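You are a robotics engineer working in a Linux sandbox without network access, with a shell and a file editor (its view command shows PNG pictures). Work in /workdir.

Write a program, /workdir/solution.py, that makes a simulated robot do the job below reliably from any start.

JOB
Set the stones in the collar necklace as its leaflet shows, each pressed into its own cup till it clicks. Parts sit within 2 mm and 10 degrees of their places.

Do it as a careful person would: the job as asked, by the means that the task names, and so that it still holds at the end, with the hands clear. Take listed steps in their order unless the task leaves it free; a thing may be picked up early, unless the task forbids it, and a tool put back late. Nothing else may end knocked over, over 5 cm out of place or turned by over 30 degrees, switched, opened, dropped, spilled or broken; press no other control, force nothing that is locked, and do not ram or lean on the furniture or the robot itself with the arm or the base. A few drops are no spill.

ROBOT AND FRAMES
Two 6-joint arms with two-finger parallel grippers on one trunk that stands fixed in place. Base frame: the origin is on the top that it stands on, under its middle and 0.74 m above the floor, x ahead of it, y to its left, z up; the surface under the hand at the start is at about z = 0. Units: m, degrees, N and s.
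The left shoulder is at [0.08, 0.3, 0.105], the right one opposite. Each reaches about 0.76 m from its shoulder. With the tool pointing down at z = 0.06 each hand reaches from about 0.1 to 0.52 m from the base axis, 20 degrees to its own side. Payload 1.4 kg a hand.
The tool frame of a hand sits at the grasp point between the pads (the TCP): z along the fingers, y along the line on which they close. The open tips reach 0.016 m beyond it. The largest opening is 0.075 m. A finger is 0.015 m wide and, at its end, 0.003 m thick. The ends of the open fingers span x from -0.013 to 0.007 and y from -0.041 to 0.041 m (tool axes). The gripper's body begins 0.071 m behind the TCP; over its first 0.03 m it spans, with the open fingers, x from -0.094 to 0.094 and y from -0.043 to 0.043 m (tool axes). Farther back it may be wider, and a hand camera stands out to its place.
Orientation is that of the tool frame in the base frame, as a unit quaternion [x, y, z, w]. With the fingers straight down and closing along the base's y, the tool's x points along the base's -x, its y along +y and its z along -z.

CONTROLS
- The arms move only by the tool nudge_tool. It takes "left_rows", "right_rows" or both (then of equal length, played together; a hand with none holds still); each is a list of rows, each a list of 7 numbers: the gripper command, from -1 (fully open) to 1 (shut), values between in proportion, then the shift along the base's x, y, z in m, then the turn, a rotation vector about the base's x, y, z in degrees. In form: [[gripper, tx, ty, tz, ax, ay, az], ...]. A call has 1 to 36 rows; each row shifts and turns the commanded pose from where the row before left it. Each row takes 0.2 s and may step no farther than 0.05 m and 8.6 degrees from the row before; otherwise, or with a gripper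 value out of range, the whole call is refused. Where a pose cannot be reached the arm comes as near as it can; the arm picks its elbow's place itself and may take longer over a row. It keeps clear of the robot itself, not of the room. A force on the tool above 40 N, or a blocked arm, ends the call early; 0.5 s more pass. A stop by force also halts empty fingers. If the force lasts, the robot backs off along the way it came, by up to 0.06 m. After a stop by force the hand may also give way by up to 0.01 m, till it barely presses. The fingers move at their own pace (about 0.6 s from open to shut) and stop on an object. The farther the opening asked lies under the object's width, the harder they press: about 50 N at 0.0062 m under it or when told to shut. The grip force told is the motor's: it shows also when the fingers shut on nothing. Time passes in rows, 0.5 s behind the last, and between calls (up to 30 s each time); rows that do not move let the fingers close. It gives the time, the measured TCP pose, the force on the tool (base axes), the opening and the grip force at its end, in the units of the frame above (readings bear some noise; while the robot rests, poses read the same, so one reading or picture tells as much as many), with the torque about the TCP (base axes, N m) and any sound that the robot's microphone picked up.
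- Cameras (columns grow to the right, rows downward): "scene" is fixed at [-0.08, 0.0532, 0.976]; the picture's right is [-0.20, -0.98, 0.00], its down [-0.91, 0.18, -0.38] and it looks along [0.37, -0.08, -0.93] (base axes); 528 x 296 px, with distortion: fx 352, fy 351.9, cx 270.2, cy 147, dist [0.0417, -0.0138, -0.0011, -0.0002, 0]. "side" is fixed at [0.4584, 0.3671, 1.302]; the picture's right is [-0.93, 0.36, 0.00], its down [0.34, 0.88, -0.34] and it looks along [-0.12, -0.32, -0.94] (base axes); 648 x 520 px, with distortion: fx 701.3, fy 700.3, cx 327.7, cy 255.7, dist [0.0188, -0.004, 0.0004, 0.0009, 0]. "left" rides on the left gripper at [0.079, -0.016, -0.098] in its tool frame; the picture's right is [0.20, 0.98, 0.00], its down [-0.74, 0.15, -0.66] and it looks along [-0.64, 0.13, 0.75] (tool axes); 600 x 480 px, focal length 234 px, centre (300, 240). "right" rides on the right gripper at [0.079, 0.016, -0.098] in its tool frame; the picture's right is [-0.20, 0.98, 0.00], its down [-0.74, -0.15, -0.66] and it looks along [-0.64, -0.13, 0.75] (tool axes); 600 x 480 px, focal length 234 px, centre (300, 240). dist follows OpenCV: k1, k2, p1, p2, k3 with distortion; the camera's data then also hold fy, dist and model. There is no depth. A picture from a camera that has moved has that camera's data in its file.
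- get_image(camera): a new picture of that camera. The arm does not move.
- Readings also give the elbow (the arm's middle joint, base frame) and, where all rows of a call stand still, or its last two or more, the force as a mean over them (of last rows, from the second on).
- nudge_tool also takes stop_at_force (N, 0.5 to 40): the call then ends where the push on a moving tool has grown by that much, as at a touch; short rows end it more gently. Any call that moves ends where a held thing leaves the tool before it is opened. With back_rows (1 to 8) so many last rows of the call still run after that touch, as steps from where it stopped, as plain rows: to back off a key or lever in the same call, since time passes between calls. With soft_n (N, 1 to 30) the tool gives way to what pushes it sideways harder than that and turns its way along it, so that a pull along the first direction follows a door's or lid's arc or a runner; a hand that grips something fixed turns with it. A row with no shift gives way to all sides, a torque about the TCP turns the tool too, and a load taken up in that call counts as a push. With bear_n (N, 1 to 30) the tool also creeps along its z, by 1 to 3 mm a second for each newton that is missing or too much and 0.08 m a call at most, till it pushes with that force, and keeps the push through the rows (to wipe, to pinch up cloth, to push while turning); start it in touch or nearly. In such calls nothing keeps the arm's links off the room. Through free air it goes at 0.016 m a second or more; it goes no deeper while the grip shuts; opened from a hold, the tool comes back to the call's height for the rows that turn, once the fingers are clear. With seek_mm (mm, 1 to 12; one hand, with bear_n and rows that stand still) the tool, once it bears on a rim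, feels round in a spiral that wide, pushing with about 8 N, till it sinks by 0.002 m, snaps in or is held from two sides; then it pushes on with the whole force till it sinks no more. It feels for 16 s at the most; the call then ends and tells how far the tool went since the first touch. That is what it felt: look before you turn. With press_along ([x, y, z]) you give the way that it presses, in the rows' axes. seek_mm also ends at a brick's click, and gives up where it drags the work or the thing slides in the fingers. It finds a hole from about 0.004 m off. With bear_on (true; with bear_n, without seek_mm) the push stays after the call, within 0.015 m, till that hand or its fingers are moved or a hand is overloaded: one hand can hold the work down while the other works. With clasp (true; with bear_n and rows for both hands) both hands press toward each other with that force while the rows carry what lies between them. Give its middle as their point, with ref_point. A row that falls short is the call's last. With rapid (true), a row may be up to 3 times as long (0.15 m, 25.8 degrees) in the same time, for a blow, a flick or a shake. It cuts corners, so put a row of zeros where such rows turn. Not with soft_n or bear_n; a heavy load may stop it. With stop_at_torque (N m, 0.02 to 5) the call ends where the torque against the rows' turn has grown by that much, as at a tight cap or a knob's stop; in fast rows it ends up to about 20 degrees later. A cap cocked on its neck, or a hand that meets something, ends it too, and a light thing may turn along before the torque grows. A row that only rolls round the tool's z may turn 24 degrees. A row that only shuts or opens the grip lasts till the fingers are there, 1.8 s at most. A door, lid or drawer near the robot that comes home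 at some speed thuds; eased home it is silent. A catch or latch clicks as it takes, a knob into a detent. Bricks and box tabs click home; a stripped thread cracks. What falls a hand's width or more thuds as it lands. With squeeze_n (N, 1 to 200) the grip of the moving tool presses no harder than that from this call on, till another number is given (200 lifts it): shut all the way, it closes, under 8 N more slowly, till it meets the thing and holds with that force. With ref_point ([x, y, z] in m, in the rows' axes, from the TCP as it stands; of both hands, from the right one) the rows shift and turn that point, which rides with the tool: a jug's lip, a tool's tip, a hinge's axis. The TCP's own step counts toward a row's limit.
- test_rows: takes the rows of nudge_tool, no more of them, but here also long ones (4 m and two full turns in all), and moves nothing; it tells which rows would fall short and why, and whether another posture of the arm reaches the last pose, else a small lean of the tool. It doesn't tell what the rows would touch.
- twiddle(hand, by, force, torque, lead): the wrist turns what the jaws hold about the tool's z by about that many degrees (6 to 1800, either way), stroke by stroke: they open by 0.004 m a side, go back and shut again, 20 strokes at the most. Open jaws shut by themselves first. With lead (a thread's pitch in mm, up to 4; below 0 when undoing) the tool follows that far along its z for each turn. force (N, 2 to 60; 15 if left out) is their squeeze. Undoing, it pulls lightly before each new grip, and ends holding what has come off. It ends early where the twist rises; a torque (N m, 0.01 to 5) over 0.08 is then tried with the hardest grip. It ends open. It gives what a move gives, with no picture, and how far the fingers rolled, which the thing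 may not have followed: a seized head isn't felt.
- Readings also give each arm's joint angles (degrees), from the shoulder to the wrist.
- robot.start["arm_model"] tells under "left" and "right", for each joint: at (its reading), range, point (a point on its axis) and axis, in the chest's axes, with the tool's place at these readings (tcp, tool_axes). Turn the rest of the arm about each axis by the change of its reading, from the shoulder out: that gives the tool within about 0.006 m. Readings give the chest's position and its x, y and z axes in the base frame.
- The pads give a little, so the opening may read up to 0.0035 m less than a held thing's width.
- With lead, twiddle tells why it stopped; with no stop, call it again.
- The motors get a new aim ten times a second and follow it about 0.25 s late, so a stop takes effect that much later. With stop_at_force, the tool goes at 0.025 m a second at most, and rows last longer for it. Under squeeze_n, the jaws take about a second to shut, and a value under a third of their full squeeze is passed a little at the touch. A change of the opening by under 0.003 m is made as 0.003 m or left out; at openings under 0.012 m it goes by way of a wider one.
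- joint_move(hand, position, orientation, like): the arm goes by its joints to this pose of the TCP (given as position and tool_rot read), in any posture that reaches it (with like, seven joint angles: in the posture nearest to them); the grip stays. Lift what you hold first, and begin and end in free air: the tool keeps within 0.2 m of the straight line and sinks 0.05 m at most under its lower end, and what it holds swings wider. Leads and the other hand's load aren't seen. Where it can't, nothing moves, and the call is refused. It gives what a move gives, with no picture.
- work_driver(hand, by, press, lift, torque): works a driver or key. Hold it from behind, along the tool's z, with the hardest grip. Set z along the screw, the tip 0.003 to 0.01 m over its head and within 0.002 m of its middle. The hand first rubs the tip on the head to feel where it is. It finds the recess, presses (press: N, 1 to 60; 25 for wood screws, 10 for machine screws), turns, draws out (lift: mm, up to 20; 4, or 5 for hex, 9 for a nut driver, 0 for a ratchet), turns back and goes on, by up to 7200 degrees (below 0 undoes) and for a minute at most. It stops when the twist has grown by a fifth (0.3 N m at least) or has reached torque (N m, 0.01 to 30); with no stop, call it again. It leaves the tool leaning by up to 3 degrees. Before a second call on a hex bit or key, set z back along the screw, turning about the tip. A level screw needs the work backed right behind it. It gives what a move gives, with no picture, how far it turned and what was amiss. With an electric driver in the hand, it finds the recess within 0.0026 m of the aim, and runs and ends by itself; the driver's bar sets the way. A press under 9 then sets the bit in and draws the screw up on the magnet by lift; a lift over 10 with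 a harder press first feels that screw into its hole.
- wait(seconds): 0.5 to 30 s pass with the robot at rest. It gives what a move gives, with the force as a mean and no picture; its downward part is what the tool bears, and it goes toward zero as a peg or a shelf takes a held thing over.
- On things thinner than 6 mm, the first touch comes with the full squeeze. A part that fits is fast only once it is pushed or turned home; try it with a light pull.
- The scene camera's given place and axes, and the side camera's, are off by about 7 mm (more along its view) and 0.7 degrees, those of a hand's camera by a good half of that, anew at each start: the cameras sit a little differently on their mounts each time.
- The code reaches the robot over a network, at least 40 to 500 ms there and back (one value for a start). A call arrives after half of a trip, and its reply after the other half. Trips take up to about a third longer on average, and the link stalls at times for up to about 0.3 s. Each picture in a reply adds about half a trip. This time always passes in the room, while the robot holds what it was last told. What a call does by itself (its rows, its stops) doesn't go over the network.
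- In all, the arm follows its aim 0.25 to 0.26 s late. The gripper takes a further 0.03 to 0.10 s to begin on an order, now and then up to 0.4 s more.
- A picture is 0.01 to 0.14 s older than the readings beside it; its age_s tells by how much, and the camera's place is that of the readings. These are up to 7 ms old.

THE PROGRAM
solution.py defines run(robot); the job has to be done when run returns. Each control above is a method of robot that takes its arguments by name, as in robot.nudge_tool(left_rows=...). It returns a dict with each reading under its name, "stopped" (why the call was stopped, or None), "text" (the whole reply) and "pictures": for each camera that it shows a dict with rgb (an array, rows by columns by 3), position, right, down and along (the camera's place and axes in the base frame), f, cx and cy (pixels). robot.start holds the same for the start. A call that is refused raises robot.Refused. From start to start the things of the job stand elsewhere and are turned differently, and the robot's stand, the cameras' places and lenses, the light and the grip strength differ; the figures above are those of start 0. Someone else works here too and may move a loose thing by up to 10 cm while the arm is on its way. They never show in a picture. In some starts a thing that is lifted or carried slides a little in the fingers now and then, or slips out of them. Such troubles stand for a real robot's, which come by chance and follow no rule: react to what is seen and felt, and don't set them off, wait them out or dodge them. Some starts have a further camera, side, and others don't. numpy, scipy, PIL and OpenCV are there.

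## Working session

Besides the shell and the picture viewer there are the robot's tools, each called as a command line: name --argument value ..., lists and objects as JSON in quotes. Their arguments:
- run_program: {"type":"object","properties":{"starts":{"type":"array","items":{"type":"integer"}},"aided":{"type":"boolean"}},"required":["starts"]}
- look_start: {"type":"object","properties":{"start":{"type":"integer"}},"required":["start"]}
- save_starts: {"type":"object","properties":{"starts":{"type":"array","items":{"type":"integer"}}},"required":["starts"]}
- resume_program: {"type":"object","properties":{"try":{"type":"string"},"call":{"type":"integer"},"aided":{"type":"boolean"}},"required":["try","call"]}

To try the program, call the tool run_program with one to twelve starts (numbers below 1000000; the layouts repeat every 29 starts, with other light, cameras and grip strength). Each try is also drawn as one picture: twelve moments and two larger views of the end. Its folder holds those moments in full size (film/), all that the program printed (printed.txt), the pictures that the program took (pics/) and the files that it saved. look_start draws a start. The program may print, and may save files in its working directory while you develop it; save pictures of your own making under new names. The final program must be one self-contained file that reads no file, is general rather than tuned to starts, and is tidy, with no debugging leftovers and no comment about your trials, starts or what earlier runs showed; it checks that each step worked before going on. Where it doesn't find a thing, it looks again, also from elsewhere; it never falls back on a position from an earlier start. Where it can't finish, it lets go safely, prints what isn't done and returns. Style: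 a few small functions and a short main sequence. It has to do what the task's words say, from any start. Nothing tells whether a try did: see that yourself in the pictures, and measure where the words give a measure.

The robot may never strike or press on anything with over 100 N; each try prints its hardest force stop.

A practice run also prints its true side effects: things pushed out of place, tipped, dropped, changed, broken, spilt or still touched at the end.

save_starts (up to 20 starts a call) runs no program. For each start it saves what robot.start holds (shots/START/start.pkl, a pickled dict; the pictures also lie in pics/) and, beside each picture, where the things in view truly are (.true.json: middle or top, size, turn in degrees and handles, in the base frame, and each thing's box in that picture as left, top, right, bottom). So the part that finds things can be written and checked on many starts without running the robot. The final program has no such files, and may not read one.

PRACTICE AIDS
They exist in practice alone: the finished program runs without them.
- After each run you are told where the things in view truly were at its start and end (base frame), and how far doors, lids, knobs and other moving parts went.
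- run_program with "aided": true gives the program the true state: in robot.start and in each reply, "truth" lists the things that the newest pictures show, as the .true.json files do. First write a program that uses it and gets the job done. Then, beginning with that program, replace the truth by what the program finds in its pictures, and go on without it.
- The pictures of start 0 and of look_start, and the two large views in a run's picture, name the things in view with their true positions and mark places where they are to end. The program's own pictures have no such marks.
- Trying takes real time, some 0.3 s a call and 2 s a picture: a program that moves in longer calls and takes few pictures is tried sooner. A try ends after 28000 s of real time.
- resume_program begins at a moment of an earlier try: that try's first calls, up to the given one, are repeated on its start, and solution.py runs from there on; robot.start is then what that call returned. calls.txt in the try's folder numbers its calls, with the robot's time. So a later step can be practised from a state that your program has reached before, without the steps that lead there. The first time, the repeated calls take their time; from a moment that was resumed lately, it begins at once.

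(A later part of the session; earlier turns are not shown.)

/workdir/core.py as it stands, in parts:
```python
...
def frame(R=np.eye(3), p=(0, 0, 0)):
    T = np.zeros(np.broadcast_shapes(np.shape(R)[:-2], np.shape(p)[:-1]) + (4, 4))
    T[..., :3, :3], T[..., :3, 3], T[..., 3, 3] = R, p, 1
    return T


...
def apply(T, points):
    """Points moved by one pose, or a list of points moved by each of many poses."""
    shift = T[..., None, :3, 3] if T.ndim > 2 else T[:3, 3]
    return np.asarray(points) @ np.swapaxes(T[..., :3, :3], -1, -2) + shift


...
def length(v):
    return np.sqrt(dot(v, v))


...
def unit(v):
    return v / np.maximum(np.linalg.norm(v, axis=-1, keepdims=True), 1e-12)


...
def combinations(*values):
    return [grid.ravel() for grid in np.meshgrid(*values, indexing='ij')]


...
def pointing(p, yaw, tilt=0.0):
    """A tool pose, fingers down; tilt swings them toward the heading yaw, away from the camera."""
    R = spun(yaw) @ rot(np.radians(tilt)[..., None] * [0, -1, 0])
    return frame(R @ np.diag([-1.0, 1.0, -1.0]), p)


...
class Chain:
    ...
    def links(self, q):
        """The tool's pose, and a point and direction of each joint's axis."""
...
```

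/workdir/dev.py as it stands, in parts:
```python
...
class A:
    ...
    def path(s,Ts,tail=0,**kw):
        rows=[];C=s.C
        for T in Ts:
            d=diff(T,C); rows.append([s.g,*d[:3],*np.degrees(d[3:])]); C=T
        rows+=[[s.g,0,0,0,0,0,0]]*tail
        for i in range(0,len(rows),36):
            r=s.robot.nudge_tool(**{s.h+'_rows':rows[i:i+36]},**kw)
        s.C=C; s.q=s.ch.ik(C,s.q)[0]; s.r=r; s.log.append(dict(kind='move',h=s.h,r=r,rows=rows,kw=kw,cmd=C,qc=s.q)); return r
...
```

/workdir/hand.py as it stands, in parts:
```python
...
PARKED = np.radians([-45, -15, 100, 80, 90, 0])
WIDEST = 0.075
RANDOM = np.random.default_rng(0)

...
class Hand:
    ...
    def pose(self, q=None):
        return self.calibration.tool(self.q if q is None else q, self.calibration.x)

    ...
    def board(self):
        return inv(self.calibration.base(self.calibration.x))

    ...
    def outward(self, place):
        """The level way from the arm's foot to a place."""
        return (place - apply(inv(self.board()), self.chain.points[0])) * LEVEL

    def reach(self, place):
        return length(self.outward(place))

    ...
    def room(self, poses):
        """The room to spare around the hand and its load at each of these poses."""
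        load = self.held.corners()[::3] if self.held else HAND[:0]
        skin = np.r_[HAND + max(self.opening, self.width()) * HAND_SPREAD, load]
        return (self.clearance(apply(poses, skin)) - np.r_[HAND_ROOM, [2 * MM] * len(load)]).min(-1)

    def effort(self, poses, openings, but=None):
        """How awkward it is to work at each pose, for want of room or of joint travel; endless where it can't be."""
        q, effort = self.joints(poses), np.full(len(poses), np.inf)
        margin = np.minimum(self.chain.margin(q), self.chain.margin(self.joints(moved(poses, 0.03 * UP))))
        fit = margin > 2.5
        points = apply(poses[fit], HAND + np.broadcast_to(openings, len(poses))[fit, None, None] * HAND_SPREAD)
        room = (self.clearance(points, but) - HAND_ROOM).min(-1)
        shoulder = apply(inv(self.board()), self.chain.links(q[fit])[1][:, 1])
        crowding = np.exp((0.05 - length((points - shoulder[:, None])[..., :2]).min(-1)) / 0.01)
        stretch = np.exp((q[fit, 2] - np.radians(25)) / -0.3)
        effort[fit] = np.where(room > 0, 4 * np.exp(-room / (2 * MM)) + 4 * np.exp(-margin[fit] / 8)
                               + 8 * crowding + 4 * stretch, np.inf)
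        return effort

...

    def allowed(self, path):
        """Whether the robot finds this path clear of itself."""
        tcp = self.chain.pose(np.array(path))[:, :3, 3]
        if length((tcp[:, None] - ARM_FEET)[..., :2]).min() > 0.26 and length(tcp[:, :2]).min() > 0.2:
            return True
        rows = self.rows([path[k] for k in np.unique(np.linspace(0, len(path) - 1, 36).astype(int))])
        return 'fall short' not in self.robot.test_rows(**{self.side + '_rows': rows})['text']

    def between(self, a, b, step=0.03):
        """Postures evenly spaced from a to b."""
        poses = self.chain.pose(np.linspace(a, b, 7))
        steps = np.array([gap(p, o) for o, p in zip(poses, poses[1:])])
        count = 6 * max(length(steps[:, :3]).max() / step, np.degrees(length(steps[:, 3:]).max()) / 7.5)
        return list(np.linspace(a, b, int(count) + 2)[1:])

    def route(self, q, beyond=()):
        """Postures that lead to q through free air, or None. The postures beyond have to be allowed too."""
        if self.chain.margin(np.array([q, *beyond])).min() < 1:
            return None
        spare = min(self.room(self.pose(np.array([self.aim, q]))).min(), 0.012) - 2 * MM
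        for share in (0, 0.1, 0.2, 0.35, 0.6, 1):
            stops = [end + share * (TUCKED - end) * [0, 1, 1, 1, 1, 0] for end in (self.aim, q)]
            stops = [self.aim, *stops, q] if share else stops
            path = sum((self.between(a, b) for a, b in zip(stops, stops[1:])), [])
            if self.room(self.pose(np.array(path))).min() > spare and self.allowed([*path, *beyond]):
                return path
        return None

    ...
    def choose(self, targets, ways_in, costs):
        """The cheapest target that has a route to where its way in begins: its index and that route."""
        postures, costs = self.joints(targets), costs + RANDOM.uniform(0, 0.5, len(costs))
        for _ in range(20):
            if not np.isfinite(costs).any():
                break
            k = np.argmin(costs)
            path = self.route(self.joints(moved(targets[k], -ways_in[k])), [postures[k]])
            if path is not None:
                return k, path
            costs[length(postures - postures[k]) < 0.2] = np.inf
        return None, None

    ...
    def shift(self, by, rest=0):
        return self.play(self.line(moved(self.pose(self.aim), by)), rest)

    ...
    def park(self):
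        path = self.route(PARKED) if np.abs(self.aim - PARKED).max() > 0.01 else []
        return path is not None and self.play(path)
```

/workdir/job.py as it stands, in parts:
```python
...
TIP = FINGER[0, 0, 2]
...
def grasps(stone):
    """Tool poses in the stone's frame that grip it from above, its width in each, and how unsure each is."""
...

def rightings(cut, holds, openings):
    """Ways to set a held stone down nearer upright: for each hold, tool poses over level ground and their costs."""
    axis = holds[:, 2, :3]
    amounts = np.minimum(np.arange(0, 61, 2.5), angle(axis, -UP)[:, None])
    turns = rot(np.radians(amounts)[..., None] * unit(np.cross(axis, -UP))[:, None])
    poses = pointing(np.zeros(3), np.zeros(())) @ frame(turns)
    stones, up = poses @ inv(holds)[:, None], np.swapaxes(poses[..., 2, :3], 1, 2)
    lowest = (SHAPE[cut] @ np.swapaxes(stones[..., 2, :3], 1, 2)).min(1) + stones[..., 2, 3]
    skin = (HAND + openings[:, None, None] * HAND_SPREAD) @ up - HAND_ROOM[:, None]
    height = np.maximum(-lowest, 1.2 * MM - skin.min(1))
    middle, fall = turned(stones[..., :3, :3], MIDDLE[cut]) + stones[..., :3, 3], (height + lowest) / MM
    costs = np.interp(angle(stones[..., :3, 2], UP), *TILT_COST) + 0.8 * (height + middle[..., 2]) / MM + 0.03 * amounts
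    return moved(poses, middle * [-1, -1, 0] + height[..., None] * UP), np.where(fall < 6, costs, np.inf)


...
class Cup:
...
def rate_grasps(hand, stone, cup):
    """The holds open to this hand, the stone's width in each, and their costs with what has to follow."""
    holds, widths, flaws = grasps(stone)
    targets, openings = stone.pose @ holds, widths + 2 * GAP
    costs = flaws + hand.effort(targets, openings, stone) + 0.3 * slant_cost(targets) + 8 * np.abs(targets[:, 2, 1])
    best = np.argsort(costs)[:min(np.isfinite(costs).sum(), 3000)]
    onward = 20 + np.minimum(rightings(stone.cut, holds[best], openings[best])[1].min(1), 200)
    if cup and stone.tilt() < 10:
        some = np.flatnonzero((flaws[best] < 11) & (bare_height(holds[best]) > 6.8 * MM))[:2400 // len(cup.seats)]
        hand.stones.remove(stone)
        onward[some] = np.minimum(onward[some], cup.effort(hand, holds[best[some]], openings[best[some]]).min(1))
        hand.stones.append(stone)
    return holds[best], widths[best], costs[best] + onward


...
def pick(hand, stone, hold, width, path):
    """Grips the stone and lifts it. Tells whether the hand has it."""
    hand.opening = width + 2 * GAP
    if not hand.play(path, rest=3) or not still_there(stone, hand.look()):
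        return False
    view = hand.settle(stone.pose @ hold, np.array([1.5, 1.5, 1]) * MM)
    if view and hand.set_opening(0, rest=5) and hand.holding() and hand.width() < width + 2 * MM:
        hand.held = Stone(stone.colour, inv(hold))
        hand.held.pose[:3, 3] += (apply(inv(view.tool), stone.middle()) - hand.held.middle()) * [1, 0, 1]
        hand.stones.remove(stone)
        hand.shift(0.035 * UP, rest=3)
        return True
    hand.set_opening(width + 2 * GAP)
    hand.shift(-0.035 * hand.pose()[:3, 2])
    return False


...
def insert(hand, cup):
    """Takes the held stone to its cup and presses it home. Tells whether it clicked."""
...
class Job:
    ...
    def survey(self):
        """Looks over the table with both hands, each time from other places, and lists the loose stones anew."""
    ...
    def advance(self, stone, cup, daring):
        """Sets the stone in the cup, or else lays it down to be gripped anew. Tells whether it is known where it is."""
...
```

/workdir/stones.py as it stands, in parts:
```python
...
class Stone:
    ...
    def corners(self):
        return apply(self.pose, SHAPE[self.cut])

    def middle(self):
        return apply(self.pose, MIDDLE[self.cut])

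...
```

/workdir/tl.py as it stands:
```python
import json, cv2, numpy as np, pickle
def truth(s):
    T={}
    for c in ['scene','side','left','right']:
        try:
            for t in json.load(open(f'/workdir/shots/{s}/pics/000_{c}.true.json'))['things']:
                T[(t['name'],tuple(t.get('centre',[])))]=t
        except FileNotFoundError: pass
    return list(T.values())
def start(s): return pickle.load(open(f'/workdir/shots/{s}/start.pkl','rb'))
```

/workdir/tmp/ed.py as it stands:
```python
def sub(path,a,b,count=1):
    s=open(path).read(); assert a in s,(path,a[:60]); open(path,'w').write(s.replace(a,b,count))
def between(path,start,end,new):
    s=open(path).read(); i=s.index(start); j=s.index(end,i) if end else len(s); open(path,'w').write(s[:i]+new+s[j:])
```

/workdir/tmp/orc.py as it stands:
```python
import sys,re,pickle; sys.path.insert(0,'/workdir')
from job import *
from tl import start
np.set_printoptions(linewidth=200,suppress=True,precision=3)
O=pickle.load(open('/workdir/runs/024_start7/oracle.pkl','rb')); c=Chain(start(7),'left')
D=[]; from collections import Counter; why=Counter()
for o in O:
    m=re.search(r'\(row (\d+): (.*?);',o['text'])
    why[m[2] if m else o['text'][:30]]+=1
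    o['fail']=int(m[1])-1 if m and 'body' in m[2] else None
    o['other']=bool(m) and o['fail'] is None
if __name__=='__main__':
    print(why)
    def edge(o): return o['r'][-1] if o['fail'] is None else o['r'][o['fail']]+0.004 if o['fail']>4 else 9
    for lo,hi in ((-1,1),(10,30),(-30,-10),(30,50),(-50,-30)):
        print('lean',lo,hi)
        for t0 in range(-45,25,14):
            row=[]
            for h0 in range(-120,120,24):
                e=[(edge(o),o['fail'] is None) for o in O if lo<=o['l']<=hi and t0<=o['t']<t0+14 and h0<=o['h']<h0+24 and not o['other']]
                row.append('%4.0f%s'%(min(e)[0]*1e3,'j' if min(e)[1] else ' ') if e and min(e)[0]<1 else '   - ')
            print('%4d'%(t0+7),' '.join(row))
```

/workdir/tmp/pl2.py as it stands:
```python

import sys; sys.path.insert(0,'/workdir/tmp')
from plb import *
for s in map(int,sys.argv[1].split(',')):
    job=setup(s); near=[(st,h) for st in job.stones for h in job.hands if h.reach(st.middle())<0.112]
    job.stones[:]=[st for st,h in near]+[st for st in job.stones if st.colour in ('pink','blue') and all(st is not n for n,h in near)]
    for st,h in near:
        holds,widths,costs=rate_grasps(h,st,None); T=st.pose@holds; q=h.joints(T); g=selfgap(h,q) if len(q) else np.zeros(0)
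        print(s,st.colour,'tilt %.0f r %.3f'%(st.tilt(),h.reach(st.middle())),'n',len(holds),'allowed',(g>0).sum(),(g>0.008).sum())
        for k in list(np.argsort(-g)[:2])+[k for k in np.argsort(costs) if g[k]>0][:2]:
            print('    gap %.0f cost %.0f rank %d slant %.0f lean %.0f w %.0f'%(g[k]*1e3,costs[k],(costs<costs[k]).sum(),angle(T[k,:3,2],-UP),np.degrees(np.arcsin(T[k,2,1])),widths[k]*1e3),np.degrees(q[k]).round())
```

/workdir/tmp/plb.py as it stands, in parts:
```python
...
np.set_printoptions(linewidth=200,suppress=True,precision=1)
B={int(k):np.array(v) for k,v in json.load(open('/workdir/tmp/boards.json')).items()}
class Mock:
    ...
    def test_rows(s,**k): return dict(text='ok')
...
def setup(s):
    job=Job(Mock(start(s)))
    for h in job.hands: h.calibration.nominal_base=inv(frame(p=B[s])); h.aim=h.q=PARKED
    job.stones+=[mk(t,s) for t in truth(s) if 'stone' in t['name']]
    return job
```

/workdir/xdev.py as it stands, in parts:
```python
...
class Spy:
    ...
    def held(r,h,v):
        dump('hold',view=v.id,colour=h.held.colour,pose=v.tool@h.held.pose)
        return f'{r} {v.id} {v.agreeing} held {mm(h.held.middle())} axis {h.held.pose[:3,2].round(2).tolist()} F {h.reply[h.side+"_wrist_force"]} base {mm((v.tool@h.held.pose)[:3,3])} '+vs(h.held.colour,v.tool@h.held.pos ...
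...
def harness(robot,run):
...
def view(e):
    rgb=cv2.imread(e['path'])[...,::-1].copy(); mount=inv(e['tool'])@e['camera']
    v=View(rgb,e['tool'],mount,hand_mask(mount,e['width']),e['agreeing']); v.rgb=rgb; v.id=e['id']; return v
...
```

```bash
cd /workdir && cat > tmp/e2.py <<'EOF'
import sys; sys.path.insert(0,'/workdir/tmp')
from ed import *
sub('hand.py',"""        shoulder = apply(inv(self.board()), self.chain.links(q[fit])[1][:, 1])
        crowding = np.exp((0.05 - length((points - shoulder[:, None])[..., :2]).min(-1)) / 0.01)
""","""        crowding = np.exp(-self.gap_to_arm(q[fit]) / (7 * MM))
""")
sub('hand.py',"+ 8 * crowding +","+ 12 * crowding +")
sub('hand.py',"""    def effort(self, poses""",'''    def gap_to_arm(self, q):
        """Roughly how far camera and gripper are from their own upper arm in each posture."""
        poses, points, _ = self.chain.links(q)
        balls = apply(poses, BALLS * [1, 1 if self.side == 'left' else -1, 1]) - points[:, 1, None]
        along = unit(points[:, 2] - points[:, 1])[:, None]
        return (length(balls - np.maximum(dot(balls, along), 0)[..., None] * along) - BALL_GAPS).min(-1)

    def effort(self, poses''')
sub('hand.py',"WIDEST = 0.075\n","""BALLS, BALL_GAPS = np.array([[85, -20, -115], [-18, 40, -60], [-18, -35, -60]]) * MM, np.array([60, 76, 80]) * MM
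WIDEST = 0.075
""")
between('hand.py',"    def allowed(self, path):","    def between(",'''    def objection(self, path):
        """What the robot finds wrong with this path, where it leads near the robot itself; else nothing."""
        tcp = self.chain.pose(np.array(path))[:, :3, 3]
        if length((tcp[:, None] - ARM_FEET)[..., :2]).min() > 0.26 and length(tcp[:, :2]).min() > 0.2:
            return ''
        rows = self.rows([path[k] for k in np.unique(np.linspace(0, len(path) - 1, 36).astype(int))])
        return self.robot.test_rows(**{self.side + '_rows': rows})['text'].partition('fall short')[2]

''')
sub('hand.py',"""            if self.room(self.pose(np.array(path))).min() > spare and self.allowed([*path, *beyond]):
                return path
""","""            objection = self.objection([*path, *beyond]) if self.room(self.pose(np.array(path))).min() > spare else 'no room'
            if not objection or 'no clear posture' in objection:
                return None if objection else path
""")
sub('hand.py',"for _ in range(20):\n            if not np.isfinite","for _ in range(80):\n            if not np.isfinite")
sub('hand.py',"postures[k]) < 0.2] = np.inf","postures[k]) < 0.06] = np.inf")
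sub('job.py',"def rightings(",'''def rough_grasps(stone, outward):
    """The like for grips from any side and off the middle, good enough to fetch a stone from close by the arm's foot."""
    yaw, tilt, lean, short, depth = combinations(np.arange(0, 360, 10), np.arange(-40, 6, 5), [-10, 0, 10], [0, 3, 6], [1, 2.5])
    tips = stone.middle() + (short[:, None] * unit(outward) - depth[:, None] * UP) * MM
    holds = inv(stone.pose) @ pointing(tips, yaw, tilt) @ frame(rot(np.radians(lean)[:, None] * [1, 0, 0])) @ frame(p=-TIP * UP)
    widths = 2 * np.abs(apply(inv(holds), SHAPE[stone.cut])[..., 1]).max(1)
    return holds, widths, 24 + 0.3 * np.abs(lean) + short - 2 * depth


def rightings(''')
sub('job.py',"""    holds, widths, flaws = grasps(stone)
""","""    kinds = [grasps(stone)] + ([rough_grasps(stone, hand.outward(stone.middle()))] if hand.reach(stone.middle()) < 0.13 else [])
    holds, widths, flaws = (np.concatenate(part) for part in zip(*kinds))
""")
sub('job.py',"""        hand.held.pose[:3, 3] += (apply(inv(view.tool), stone.middle()) - hand.held.middle()) * [1, 0, 1]
        hand.stones.remove(stone)
        hand.shift(0.035 * UP, rest=3)
""","""        shift, across = apply(inv(view.tool), stone.middle()) - hand.held.middle(), hand.held.corners()[:, 1]
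        hand.held.pose[:3, 3] += [shift[0], -(across.min() + across.max()) / 2, shift[2]]
        hand.stones.remove(stone)
        hand.shift(0.012 * UP)
        hand.shift(-0.025 * hand.pose()[:3, 2], rest=3)
""")
EOF
python3 tmp/e2.py; cat > tmp/orc4.py <<'EOF'
import sys; sys.path.insert(0,'/workdir/tmp')
from orc import *
from plb import setup
import hand as HM
from scipy.optimize import least_squares
B=[o for o in O if o['fail'] and o['fail']>5 and abs(o['r'][o['fail']-1]-o['r'][o['fail']]-0.004)<1e-6 and abs(o['l'])<16 and o['z']<0.01 and o['t']<8]
Q=np.array([(o['q'][o['fail']]+o['q'][o['fail']-1])/2 for o in B]); h=setup(7).hands[0]
e=h.gap_to_arm(Q); print(len(e),np.percentile(e,[0,10,25,50,75,90,100])*1e3)
x0=np.r_[HM.BALLS.ravel(),HM.BALL_GAPS]
def f(x): HM.BALLS=x[:9].reshape(3,3); HM.BALL_GAPS=x[9:]; return h.gap_to_arm(Q)
r=least_squares(lambda x:np.r_[f(x)/0.002,(x-x0)/0.01],x0,loss='soft_l1'); print((r.x*1e3).round(),np.percentile(f(r.x),[0,10,25,50,75,90,100])*1e3)
EOF
python3 tmp/orc4.py
```

```text
131 [-9.5 -4.2 -1.2  2.4  7.6 36.1 69.6]
[  79.  -19. -119.  -18.   46.  -59.    2. -106.  -75.   63.   77.   56.] [-24.6  -4.9  -2.   -0.3   2.8   7.7  26.5]
```

```bash
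cd /workdir && python3 - <<'EOF'
import sys; sys.path.insert(0,'tmp')
from ed import *
sub('hand.py',"np.array([[85, -20, -115], [-18, 40, -60], [-18, -35, -60]]) * MM, np.array([60, 76, 80]) * MM","np.array([[80, -19, -119], [-18, 46, -60], [-18, -35, -60]]) * MM, np.array([63, 77, 80]) * MM")
EOF
cat > stub_near.py <<'EOF'
import os; os.environ['OMP_NUM_THREADS']=os.environ['OPENBLAS_NUM_THREADS']='1'
import sys; sys.path.insert(0,'/workdir')
import xdev, job
def near(robot):
    j=job.Job(robot); j.survey(); cup=job.Cup('teal',78,0); cup.colour='none'
    def r(s): return min(h.reach(s.middle()) for h in j.hands)
    for k in range(7):
        s=min(j.stones,key=r)
        if r(s)>0.115: break
        if not j.advance(s,cup,max(k-3,0)): j.survey()
    print('nearest',s.colour,round(r(s),3)); j.finish=lambda:0
    for h in j.hands: h.park()
def run(robot): xdev.harness(robot,near)
EOF
cp stub_near.py solution.py; python3 tmp/pl2.py 7,16,18,28 | cut -c1-120
```

```text
7 blue tilt 0 r 0.089 n 1823 allowed 39 4
    gap 11 cost 56 rank 51 slant 30 lean 0 w 24 [-34.   1. 143.  64.  77.  23.]
    gap 9 cost 45 rank 28 slant 15 lean 0 w 22 [-18. -14. 146.  62.  84.  23.]
    gap 2 cost 40 rank 8 slant 10 lean 0 w 22 [ -9. -17. 146.  61.  87.  17.]
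    gap 2 cost 40 rank 9 slant 10 lean 0 w 22 [ -9. -18. 146.  61.  87.  17.]
16 purple tilt 0 r 0.095 n 3000 allowed 403 211
    gap 28 cost 57 rank 374 slant 25 lean 0 w 30 [ 21.   2. 138.  64.  81.  19.]
    gap 28 cost 57 rank 351 slant 25 lean 0 w 30 [ 21.   2. 139.  63.  81.  19.]
    gap 13 cost 34 rank 0 slant 30 lean 0 w 17 [ 31.   8. 135.  66.  85.   9.]
    gap 9 cost 34 rank 1 slant 25 lean 0 w 17 [ 31.   2. 138.  64.  85.  10.]
16 blue tilt 33 r 0.101 n 1633 allowed 74 35
    gap 25 cost 73 rank 66 slant 31 lean -9 w 36 [-33.   3. 140.  64.  72.  15.]
    gap 24 cost 71 rank 56 slant 27 lean -9 w 36 [-32.  -3. 142.  62.  73.  17.]
    gap 4 cost 51 rank 0 slant 27 lean 0 w 29 [  2.   6. 133.  68.  89.   2.]
    gap 5 cost 53 rank 1 slant 27 lean 0 w 29 [  2.   6. 133.  68.  89.   2.]
18 purple tilt 0 r 0.102 n 187 allowed 5 1
    gap 9 cost 59 rank 9 slant 5 lean 0 w 24 [  3. -22. 147.  60.  88.  27.]
    gap 4 cost 63 rank 27 slant 10 lean 0 w 23 [  6. -14. 143.  61.  87.  15.]
    gap 2 cost 56 rank 1 slant 10 lean 0 w 23 [  6. -14. 144.  60.  87.  15.]
    gap 9 cost 59 rank 9 slant 5 lean 0 w 24 [  3. -22. 147.  60.  88.  27.]
28 white tilt 90 r 0.067 n 2275 allowed 53 5
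    gap 12 cost 81 rank 112 slant 22 lean -9 w 25 [-25.  -5. 143.  65.  91.  23.]
    gap 11 cost 76 rank 97 slant 27 lean -9 w 21 [-27.  -0. 141.  66.  90.  21.]
    gap 1 cost 66 rank 44 slant 35 lean 0 w 27 [-52.   7. 141.  66.  80.  15.]
    gap 3 cost 66 rank 46 slant 30 lean 0 w 22 [-44.   2. 142.  65.  82.  14.]
```

run_program --starts '[7,16,18,28,57]' --aided true

```text
start 7: the program ran to its end; ended at 197 s after 135 calls; force stops 0; side effects: none; picture: runs/025_start7/film.png
truly, at the start (base frame, m): teal round stone middle [0.423, 0.227, 0.018], turned 21.0 degrees; teal round stone middle [0.376, 0.213, 0.018], turned 48.0 degrees; teal round stone middle [0.357, -0.097, 0.018], turned -80.0 degrees; red round stone middle [0.387, 0.28, 0.018], turned -80.0 degrees; red round stone middle [0.29, -0.104, 0.018], turned -82.0 degrees; white round stone middle [0.172, -0.121, 0.018], turned -73.0 degrees; white round stone middle [0.421, -0.122, 0.018], turned 156.0 degrees; purple square stone middle [0.335, 0.189, 0.017], turned -93.0 degrees; purple square stone middle [0.145, 0.196, 0.007], turned 116.0 degrees; green square stone middle [0.113, -0.097, 0.007], turned 98.0 degrees; green square stone middle [0.404, 0.173, 0.017], turned -107.0 degrees; blue oval stone middle [0.149, 0.292, 0.008], turned -64.0 degrees; pink drop stone middle [0.324, -0.249, 0.008], turned -45.0 degrees; teal t-shirt middle [0.306, -0.512, 0.036], its own corners (two of the hem, then the upper outer ends) [[0.31, -0.591, 0.005], [0.302, -0.519, 0.005], [0.404, -0.463, 0.005], [0.229, -0.567, 0.005]], the middle of its top edge [0.329, -0.428, 0.009], 20% lying open; short white ring cone middle [0.625, -0.345, 0.028], turned -90.0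 degrees; short brown ring cone middle [0.625, 0.345, 0.028], turned -90.0 degrees
truly, at the end (base frame, m): teal round stone middle [0.423, 0.227, 0.018], turned 22.0 degrees; teal round stone middle [0.376, 0.213, 0.018], turned 48.0 degrees; teal round stone middle [0.357, -0.097, 0.018], turned -80.0 degrees; red round stone middle [0.387, 0.28, 0.018], turned -80.0 degrees; red round stone middle [0.29, -0.104, 0.018], turned -82.0 degrees; white round stone middle [0.172, -0.121, 0.018], turned -73.0 degrees; white round stone middle [0.421, -0.122, 0.018], turned 156.0 degrees; purple square stone middle [0.335, 0.189, 0.017], turned -93.0 degrees; purple square stone middle [0.145, 0.196, 0.007], turned 116.0 degrees; green square stone middle [0.113, -0.097, 0.007], turned 98.0 degrees; green square stone middle [0.404, 0.173, 0.017], turned -107.0 degrees; blue oval stone middle [0.328, 0.251, 0.018], turned -30.0 degrees; pink drop stone middle [0.324, -0.249, 0.008], turned -45.0 degrees; teal t-shirt middle [0.306, -0.512, 0.036], its own corners (two of the hem, then the upper outer ends) [[0.31, -0.591, 0.005], [0.302, -0.519, 0.005], [0.404, -0.463, 0.005], [0.229, -0.567, 0.005]], the middle of its top edge [0.329, -0.428, 0.009], 20% lying open; white basket middle [0.315, -0.515, 0.043], turned 0.0 degrees
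nearest purple 0.137
real 154s cpu 18s sim 197s calls 135 pics 40

start 16: the program ran to its end; ended at 738 s after 620 calls; force stops 0; side effects: none; picture: runs/025_start16/film.png
truly, at the start (base frame, m): teal round stone middle [0.43, 0.296, 0.018], turned -10.0 degrees; teal round stone middle [0.388, 0.287, 0.018], turned -99.0 degrees; teal round stone middle [0.314, -0.064, 0.018], turned -93.0 degrees; red round stone middle [0.275, 0.289, 0.018], turned 98.0 degrees; red round stone middle [0.37, -0.121, 0.018], turned -64.0 degrees; white round stone middle [0.313, -0.161, 0.018], turned -87.0 degrees; white round stone middle [0.42, -0.107, 0.018], turned -54.0 degrees; purple square stone middle [0.433, 0.24, 0.017], turned -47.0 degrees; purple square stone middle [0.127, 0.233, 0.007], turned -65.0 degrees; green square stone middle [0.242, -0.236, 0.007], turned -158.0 degrees; green square stone middle [0.31, 0.209, 0.017], turned 128.0 degrees; blue oval stone middle [0.161, 0.291, 0.013], turned -46.0 degrees; pink drop stone middle [0.114, -0.106, 0.008], turned -166.0 degrees; teal t-shirt middle [0.306, -0.462, 0.036], its own corners (two of the hem, then the upper outer ends) [[0.31, -0.541, 0.005], [0.302, -0.469, 0.005], [0.404, -0.413, 0.005], [0.229, -0.517, 0.005]], the middle of its top edge [0.329, -0.378, 0.009], 20% lying open; white basket middle [0.315, -0.465, 0.043], turned 0.0 degrees; short white ring cone middle [0.625, -0.295, 0.028], turned -90.0 degrees
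truly, at the end (base frame, m): teal round stone middle [0.43, 0.296, 0.018], turned -10.0 degrees; teal round stone middle [0.388, 0.287, 0.018], turned -99.0 degrees; teal round stone middle [0.314, -0.064, 0.018], turned -93.0 degrees; red round stone middle [0.275, 0.289, 0.018], turned 98.0 degrees; red round stone middle [0.37, -0.121, 0.018], turned -64.0 degrees; white round stone middle [0.313, -0.161, 0.018], turned -87.0 degrees; white round stone middle [0.42, -0.107, 0.018], turned -54.0 degrees; purple square stone middle [0.433, 0.24, 0.017], turned -47.0 degrees; purple square stone middle [0.369, 0.218, 0.017], turned 54.0 degrees; green square stone middle [0.242, -0.236, 0.007], turned -158.0 degrees; green square stone middle [0.31, 0.209, 0.017], turned 128.0 degrees; blue oval stone middle [0.154, 0.31, 0.008], turned 12.0 degrees; pink drop stone middle [0.114, -0.106, 0.008], turned -166.0 degrees; teal t-shirt middle [0.306, -0.462, 0.036], its own corners (two of the hem, then the upper outer ends) [[0.31, -0.541, 0.005], [0.302, -0.469, 0.005], [0.404, -0.413, 0.005], [0.229, -0.517, 0.005]], the middle of its top edge [0.329, -0.378, 0.009], 20% lying open; white basket middle [0.315, -0.465, 0.043], turned 0.0 degrees; collar necklace middle [0.315, 0.08, 0.013], turned -90.0 degrees
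nearest blue 0.086
real 474s cpu 51s sim 738s calls 620 pics 87

start 18: the program ran to its end; ended at 172 s after 118 calls; force stops 0; side effects: none; picture: runs/025_start18/film.png
truly, at the start (base frame, m): teal round stone middle [0.307, 0.242, 0.018], turned -116.0 degrees; teal round stone middle [0.353, 0.153, 0.018], turned 75.0 degrees; teal round stone middle [0.461, -0.113, 0.008], turned 153.0 degrees; red round stone middle [0.308, 0.335, 0.008], turned -178.0 degrees; red round stone middle [0.401, -0.092, 0.018], turned 92.0 degrees; white round stone middle [0.235, -0.137, 0.018], turned 143.0 degrees; white round stone middle [0.339, -0.102, 0.018], turned 33.0 degrees; purple square stone middle [0.42, 0.164, 0.017], turned 161.0 degrees; purple square stone middle [0.157, 0.27, 0.007], turned -66.0 degrees; green square stone middle [0.118, -0.166, 0.007], turned -11.0 degrees; green square stone middle [0.303, 0.183, 0.017], turned 56.0 degrees; blue oval stone middle [0.229, 0.317, 0.008], turned 43.0 degrees; pink drop stone middle [0.312, -0.204, 0.018], turned -74.0 degrees; teal t-shirt middle [0.306, -0.512, 0.036], its own corners (two of the hem, then the upper outer ends) [[0.31, -0.591, 0.005], [0.302, -0.519, 0.005], [0.404, -0.463, 0.005], [0.229, -0.567, 0.005]], the middle of its top edge [0.329, -0.428, 0.009], 20% lying open; white basket middle [0.315, -0.515, 0.043], turned 0.0 degrees; short white ring cone middle [0.625, -0.345, 0.028], turned -90.0 degrees
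truly, at the end (base frame, m): teal round stone middle [0.307, 0.242, 0.018], turned -116.0 degrees; teal round stone middle [0.353, 0.153, 0.018], turned 75.0 degrees; teal round stone middle [0.461, -0.113, 0.008], turned 153.0 degrees; red round stone middle [0.308, 0.335, 0.008], turned -178.0 degrees; red round stone middle [0.401, -0.092, 0.018], turned 92.0 degrees; white round stone middle [0.235, -0.137, 0.018], turned 143.0 degrees; white round stone middle [0.339, -0.102, 0.018], turned 33.0 degrees; purple square stone middle [0.42, 0.164, 0.017], turned 161.0 degrees; purple square stone middle [0.367, 0.25, 0.017], turned -175.0 degrees; green square stone middle [0.118, -0.166, 0.007], turned -11.0 degrees; green square stone middle [0.303, 0.183, 0.017], turned 56.0 degrees; blue oval stone middle [0.221, 0.375, 0.008], turned 42.0 degrees; pink drop stone middle [0.312, -0.204, 0.018], turned -74.0 degrees; teal t-shirt middle [0.306, -0.512, 0.036], its own corners (two of the hem, then the upper outer ends) [[0.31, -0.591, 0.005], [0.302, -0.519, 0.005], [0.404, -0.463, 0.005], [0.229, -0.567, 0.005]], the middle of its top edge [0.329, -0.428, 0.009], 20% lying open; white basket middle [0.315, -0.515, 0.043], turned 0.0 degrees
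nearest green 0.153
real 142s cpu 19s sim 172s calls 118 pics 37

start 28: the program ran to its end; ended at 573 s after 417 calls; force stops 0; side effects: none; picture: runs/025_start28/film.png
truly, at the start (base frame, m): teal round stone middle [0.414, 0.103, 0.018], turned -160.0 degrees; teal round stone middle [0.311, 0.021, 0.018], turned 137.0 degrees; teal round stone middle [0.318, -0.262, 0.018], turned -108.0 degrees; red round stone middle [0.291, 0.15, 0.008], turned 129.0 degrees; red round stone middle [0.375, -0.292, 0.018], turned -26.0 degrees; white round stone middle [0.125, -0.316, 0.008], turned -84.0 degrees; white round stone middle [0.349, -0.327, 0.018], turned -134.0 degrees; purple square stone middle [0.291, 0.099, 0.017], turned -9.0 degrees; purple square stone middle [0.192, 0.039, 0.017], turned -70.0 degrees; green square stone middle [0.307, -0.369, 0.017], turned -69.0 degrees; green square stone middle [0.368, 0.086, 0.017], turned 73.0 degrees; blue oval stone middle [0.185, 0.177, 0.009], turned -103.0 degrees; pink drop stone middle [0.256, -0.409, 0.008], turned 129.0 degrees; collar leaflet middle [0.58, -0.194, 0.133], turned -89.0 degrees; black project board middle [0.31, -0.12, 0.01], turned -90.0 degrees; collar necklace middle [0.315, -0.12, 0.013], turned -90.0 degrees
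truly, at the end (base frame, m): teal round stone middle [0.414, 0.103, 0.018], turned -160.0 degrees; teal round stone middle [0.311, 0.021, 0.018], turned 137.0 degrees; teal round stone middle [0.318, -0.262, 0.018], turned -108.0 degrees; red round stone middle [0.291, 0.15, 0.008], turned 129.0 degrees; red round stone middle [0.375, -0.292, 0.018], turned -26.0 degrees; white round stone middle [0.125, -0.316, 0.008], turned -84.0 degrees; white round stone middle [0.349, -0.327, 0.018], turned -134.0 degrees; purple square stone middle [0.291, 0.099, 0.017], turned -9.0 degrees; purple square stone middle [0.192, 0.039, 0.017], turned -70.0 degrees; green square stone middle [0.307, -0.369, 0.017], turned -69.0 degrees; green square stone middle [0.368, 0.086, 0.017], turned 73.0 degrees; blue oval stone middle [0.185, 0.177, 0.009], turned -103.0 degrees; pink drop stone middle [0.256, -0.409, 0.008], turned 129.0 degrees; teal t-shirt middle [0.306, -0.662, 0.036], its own corners (two of the hem, then the upper outer ends) [[0.31, -0.741, 0.005], [0.302, -0.669, 0.005], [0.404, -0.613, 0.005], [0.229, -0.717, 0.005]], the middle of its top edge [0.329, -0.578, 0.009], 20% lying open; white basket middle [0.315, -0.665, 0.043], turned 0.0 degrees; collar necklace middle [0.315, -0.12, 0.013], turned -90.0 degrees
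nearest blue 0.18
real 394s cpu 54s sim 573s calls 417 pics 101

start 57: the program ran to its end; ended at 170 s after 181 calls; force stops 0; side effects: none; picture: runs/025_start57/film.png
truly, at the start (base frame, m): teal round stone middle [0.414, 0.103, 0.018], turned -160.0 degrees; teal round stone middle [0.311, 0.021, 0.018], turned 137.0 degrees; teal round stone middle [0.318, -0.262, 0.018], turned -108.0 degrees; red round stone middle [0.291, 0.15, 0.008], turned 129.0 degrees; red round stone middle [0.375, -0.292, 0.018], turned -26.0 degrees; white round stone middle [0.125, -0.316, 0.008], turned -84.0 degrees; white round stone middle [0.349, -0.327, 0.018], turned -134.0 degrees; purple square stone middle [0.291, 0.099, 0.017], turned -9.0 degrees; purple square stone middle [0.192, 0.039, 0.017], turned -70.0 degrees; green square stone middle [0.307, -0.369, 0.017], turned -69.0 degrees; green square stone middle [0.368, 0.086, 0.017], turned 73.0 degrees; blue oval stone middle [0.185, 0.177, 0.009], turned -103.0 degrees; pink drop stone middle [0.256, -0.409, 0.008], turned 129.0 degrees; collar leaflet middle [0.58, -0.194, 0.133], turned -89.0 degrees; black project board middle [0.31, -0.12, 0.01], turned -90.0 degrees; collar necklace middle [0.315, -0.12, 0.013], turned -90.0 degrees
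truly, at the end (base frame, m): teal round stone middle [0.414, 0.103, 0.018], turned -160.0 degrees; teal round stone middle [0.311, 0.021, 0.018], turned 137.0 degrees; teal round stone middle [0.318, -0.262, 0.018], turned -109.0 degrees; red round stone middle [0.291, 0.15, 0.008], turned 129.0 degrees; red round stone middle [0.375, -0.292, 0.018], turned -27.0 degrees; white round stone middle [0.28, -0.314, 0.018], turned -155.0 degrees; white round stone middle [0.349, -0.327, 0.018], turned -134.0 degrees; purple square stone middle [0.291, 0.099, 0.017], turned -9.0 degrees; purple square stone middle [0.192, 0.039, 0.017], turned -70.0 degrees; green square stone middle [0.307, -0.369, 0.017], turned -69.0 degrees; green square stone middle [0.368, 0.086, 0.017], turned 73.0 degrees; blue oval stone middle [0.185, 0.177, 0.009], turned -103.0 degrees; pink drop stone middle [0.256, -0.409, 0.008], turned 129.0 degrees; teal t-shirt middle [0.306, -0.662, 0.036], its own corners (two of the hem, then the upper outer ends) [[0.31, -0.741, 0.005], [0.302, -0.669, 0.005], [0.404, -0.613, 0.005], [0.229, -0.717, 0.005]], the middle of its top edge [0.329, -0.578, 0.009], 20% lying open; white basket middle [0.315, -0.665, 0.043], turned 0.0 degrees; collar necklace middle [0.315, -0.12, 0.013], turned -90.0 degrees
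nearest blue 0.18
real 145s cpu 19s sim 170s calls 181 pics 37
```

```bash
cd /workdir && python3 tmp/sm.py 25 7,16,18,28,57; f() { awk -v a=$2 -v b=$3 '{n=substr($2,2)+0; if(n>=a&&n<=b)print}' runs/025_start$1/log.txt | grep -v "oracle no\|settle" | sed 's/  */ /g' | cut -c1-190; }; f 16 73 420; echo; f 28 60 420
```

```text
== 7
SURVEY | #72 bl t0 L put
== 16
SURVEY | #72 pu t0 L put | #115 bl t33(e3) t33(e3) R nopick | #143 bl STOP R-noview t171(true0)(e6) t167(true0)(e6) L-lost | SURVEY | #258 bl t0 L noplan t0 R noplan | #347 bl STOP t0 L noplan t0 R noplan | #440 bl R-noview STOP t0 L noplan | #529 bl t0 L noplan t0 R noplan
== 18
SURVEY | #72 pu t0 t0 L put
== 28
SURVEY | #74 wh t90(e6) t90(e6) R-lost | SURVEY | #189 wh t69(true90)(e12) t69(true90)(e12) R-lost | SURVEY | #302 wh t66(true90)(e12) t66(true90)(e12) R-lost | SURVEY
== 57
SURVEY | #74 wh t115(true90)(e12) t115(true90)(e12) R moved nopick | #131 wh t88 R put
 teal [119.9 216.1 18. ] tilt 0 yaw 8 | true[ 0. -0. -0.] tilt 0 yaw -10
 purple [123.1 160. 18. ] tilt 0 yaw 44 | true[-0. 0. -1.] tilt 0 yaw -47
 174 #98 fit_stone: [(29, 24), (30, 242), (31, 230)] score 0.48 lead 0.06 match 0.75 purple [-182.3 152.9 7.5] tilt 0 yaw 24 | true[-1. 0. -0.] tilt 0 yaw -65
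 174 #98 inspect: left True
 174 #99 plan_grasp: reach 0.09 slant 25 lean 0 w 17.0 tip [-2.1 2.1 6.2] q [ 34. 2. 138. 63. 86. 12.]
 180 #101 still_there: True 32 46 purple [-182.3 153.1 7.3] tilt 1 yaw 24 | true[-1. -0. -0.] tilt 0 yaw -65
 185 #103 look 33 22 err [-1.4 -0.1 0.7] [-0.2 -0. -0.2] lag [ 0.2 -0.5 0.1 0.2 -0.1 0. ]
 190 #105 look 34 22 err [-0.7 0.4 0.3] [ 0.1 0.1 -0.2] lag [ 0.3 -0.4 0.2 0.3 -0. 0.1]
 193 #106 shut 0.0159
 196 #108 pick: True width 0.0159 held [-1.5 0. 13.5]
 196 #108 put_down 
 196 #109 check_hold: True 35 46 held [-2.6 -0. 12.5] axis [0.42, 0.0, -0.91] F [-0.6, -1.2, -2.4] base [-173.8 148.9 33.2] purple [-173.8 148.9 40.6] tilt 0 yaw 24 | true[-2. 0. -1.] tilt 0
 207 #113 look 36 260 err [1.1 0.3 0.7] [ 0.1 -0.4 0.1] lag [ 0.2 -0. -0.1 -0.2 -0.2 0.2]
 212 #115 let_go: purple [ 59. 140.8 17.1] tilt 0 slant 25
 212 #115 advance: True
 212 #115 advance ======== none [-16. 0.] 0 from blue [-149.5 211.4 12.6]
 230 #124 fit_stone: [(37, 26)] score 0.53 lead 0.05 match 0.82 blue [-148. 208.4 13.6] tilt 33 yaw -118 | true[-1. 3. -1.] tilt 33 yaw -46
 230 #127 fit_stone: [(37, 26)] score 0.53 lead 0.05 match 0.82 blue [-148. 208.4 13.6] tilt 33 yaw -118 | true[-1. 3. -1.] tilt 33 yaw -46
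 230 #127 inspect: right True
 230 #128 plan_grasp: reach 0.60 slant 27 lean 16 w 29.4 tip [ 0. -2.3 7.4] q [71. 63. 39. 57. 70. 98.]
 239 #130 still_there: True 38 58 blue [-149.4 210.9 13.5] tilt 32 yaw -118 | true[ 0. 0. -0.] tilt 33 yaw -46
 241 #132 look 39 31 err [-3.5 -0.6 -8.8] [-1.1 0.3 0.1] lag [ 0.1 1.2 -0.9 0.7 0.2 0. ]
 243 #134 look 40 31 err [-3.4 -0.6 -8.7] [-1.1 0.3 0.1] lag [ 0.4 1.3 0.4 -0.3 0.3 0.3]
 245 #136 look 41 30 err [-3.3 -0.5 -8.5] [-1.1 0.3 0.1] lag [ 0.6 1.4 1.2 -0.9 0.3 0.5]
 247 #138 look 42 30 err [-3.2 -0.6 -8.3] [-1.1 0.3 0.1] lag [ 0.8 1.5 1.9 -1.4 0.4 0.6]
 248 #140 look 43 30 err [-3.1 -0.5 -8.2] [-1.1 0.3 0.1] lag [ 0.9 1.6 2.3 -1.8 0.4 0.8]
 251 #141 shut 0.0
 256 #143 pick: False width 0.0369 
 256 #143 advance: True
 256 #143 advance ======== none [-16. 0.] 0 from blue [-149.2 210.9 13.2]
 263 #146 STOPPED stopped in row 17 (left hand): the arm was blocked (arm near the other arm); the commanded pose is now the measured one
 263 #148 inspect: right None
 296 #174 fit_stone: [(44, 19), (45, 184), (46, 40)] score 0.24 lead 0.04 match 0.73 blue [-156.1 224.2 7.7] tilt 171 yaw 90 | true[0. 6. 0.] tilt 0 yaw 12
 316 #201 fit_stone: [(44, 19), (45, 184), (46, 40), (47, 42), (48, 143)] score 0.22 lead 0.00 match 0.71 blue [-156.1 224.2 8. ] tilt 167 yaw -93 | true[ 0. 6. -0.] tilt 0 yaw 12
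 316 #201 inspect: left False
 316 #201 advance: False
 316 #201 survey 
 337 #211 calibrate: left [390, 411, 441, 420]
 397 #241 calibrate: right [412, 403, 426, 415]
 430 #258 survey: 
 teal [120. 216. 18.] tilt 0 yaw 4 | true[0. 0. 0.] tilt 0 yaw -10
 purple [123.1 159.8 18. ] tilt 0 yaw 44 | true[-0. 0. -1.] tilt 0 yaw -47
 430 #258 advance ======== none [-16. 0.] 0 from blue [-156.5 230. 7. ]
 471 #290 fit_stone: [(73, 45), (74, 58), (75, 86)] score 0.61 lead 0.13 match 0.90 blue [-155.4 229.5 7.3] tilt 0 yaw 101 | true[-1. 0. 1.] tilt 0 yaw 12
 471 #290 inspect: left True
 471 #340 plan_grasp: NONE
 511 #347 fit_stone: [(76, 33)] score 0.50 lead 0.07 match 0.84 blue [-156.3 232.4 7.4] tilt 0 yaw 102 | true[ 0. -2. 1.] tilt 0 yaw 12
 511 #347 inspect: right True
 511 #347 plan_grasp: NONE
 511 #347 advance: True
 511 #347 advance ======== none [-16. 0.] 1 from blue [-156.3 232.4 7. ]
 529 #353 STOPPED stopped in row 8 (left hand): the arm was blocked (arm near the robot's body); the commanded pose is now the measured one
 554 #387 fit_stone: [(77, 43), (78, 83), (79, 33)] score 0.62 lead 0.19 match 0.90 blue [-155.5 229.7 7.4] tilt 0 yaw 103 | true[-0. 0. 1.] tilt 0 yaw 12
 554 #387 inspect: left True

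 127 #74 survey: 
 teal [104.4 222.9 18. ] tilt 0 yaw 171 | true[-0. 0. -0.] tilt 0 yaw -160
 127 #74 advance ======== none [-16. 0.] 0 from white [-185.2 -196. 7.7]
 144 #102 fit_stone: [(29, 191)] score 0.31 lead 0.03 match 1.00 white [-182.7 -201.9 7.7] tilt 90 yaw 117 | true[-2. 6. 0.] tilt 90 yaw -84
 144 #127 fit_stone: [(29, 191)] score 0.31 lead 0.03 match 1.00 white [-182.7 -201.9 7.7] tilt 90 yaw 117 | true[-2. 6. 0.] tilt 90 yaw -84
 144 #127 inspect: right False
 144 #127 advance: False
 144 #127 survey 
 187 #139 calibrate: left [340, 366, 375, 370]
 242 #170 calibrate: right [405, 400, 460, 452]
 273 #189 survey: 
 teal [104.2 222.9 18. ] tilt 0 yaw 37 | true[-0. 0. -0.] tilt 0 yaw -160
 273 #189 advance ======== none [-16. 0.] 0 from white [-185.2 -196.1 7.7]
 289 #217 fit_stone: [(54, 192)] score 0.30 lead 0.02 match 1.00 white [-175.4 -184.5 9.8] tilt 69 yaw -107 | true[-10. -12. -2.] tilt 90 yaw -84
 289 #242 fit_stone: [(54, 192)] score 0.30 lead 0.02 match 1.00 white [-175.4 -184.5 9.8] tilt 69 yaw -107 | true[-10. -12. -2.] tilt 90 yaw -84
 289 #242 inspect: right False
 289 #242 advance: False
 289 #242 survey 
 332 #254 calibrate: left [346, 367, 372, 391]
 386 #285 calibrate: right [426, 396, 459, 449]
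 414 #302 survey: 
 teal [104.4 223.1 18. ] tilt 0 yaw 12 | true[-0. -0. -0.] tilt 0 yaw -160
 414 #302 advance ======== none [-16. 0.] 0 from white [-185.2 -196. 7.7]
 432 #330 fit_stone: [(78, 192)] score 0.31 lead 0.00 match 1.00 white [-191.1 -207.8 10. ] tilt 66 yaw -2 | true[ 6. 12. -2.] tilt 90 yaw -84
 432 #355 fit_stone: [(78, 192)] score 0.31 lead 0.00 match 1.00 white [-191.1 -207.8 10. ] tilt 66 yaw -2 | true[ 6. 12. -2.] tilt 90 yaw -84
 432 #355 inspect: right False
 432 #355 advance: False
 432 #355 survey 
 474 #367 calibrate: left [352, 368, 356, 393]
 530 #399 calibrate: right [415, 400, 458, 448]
 558 #415 survey: 
 teal [104.3 223.1 18.1] tilt 0 yaw -1 | true[-0. -0. -0.] tilt 0 yaw -160
```

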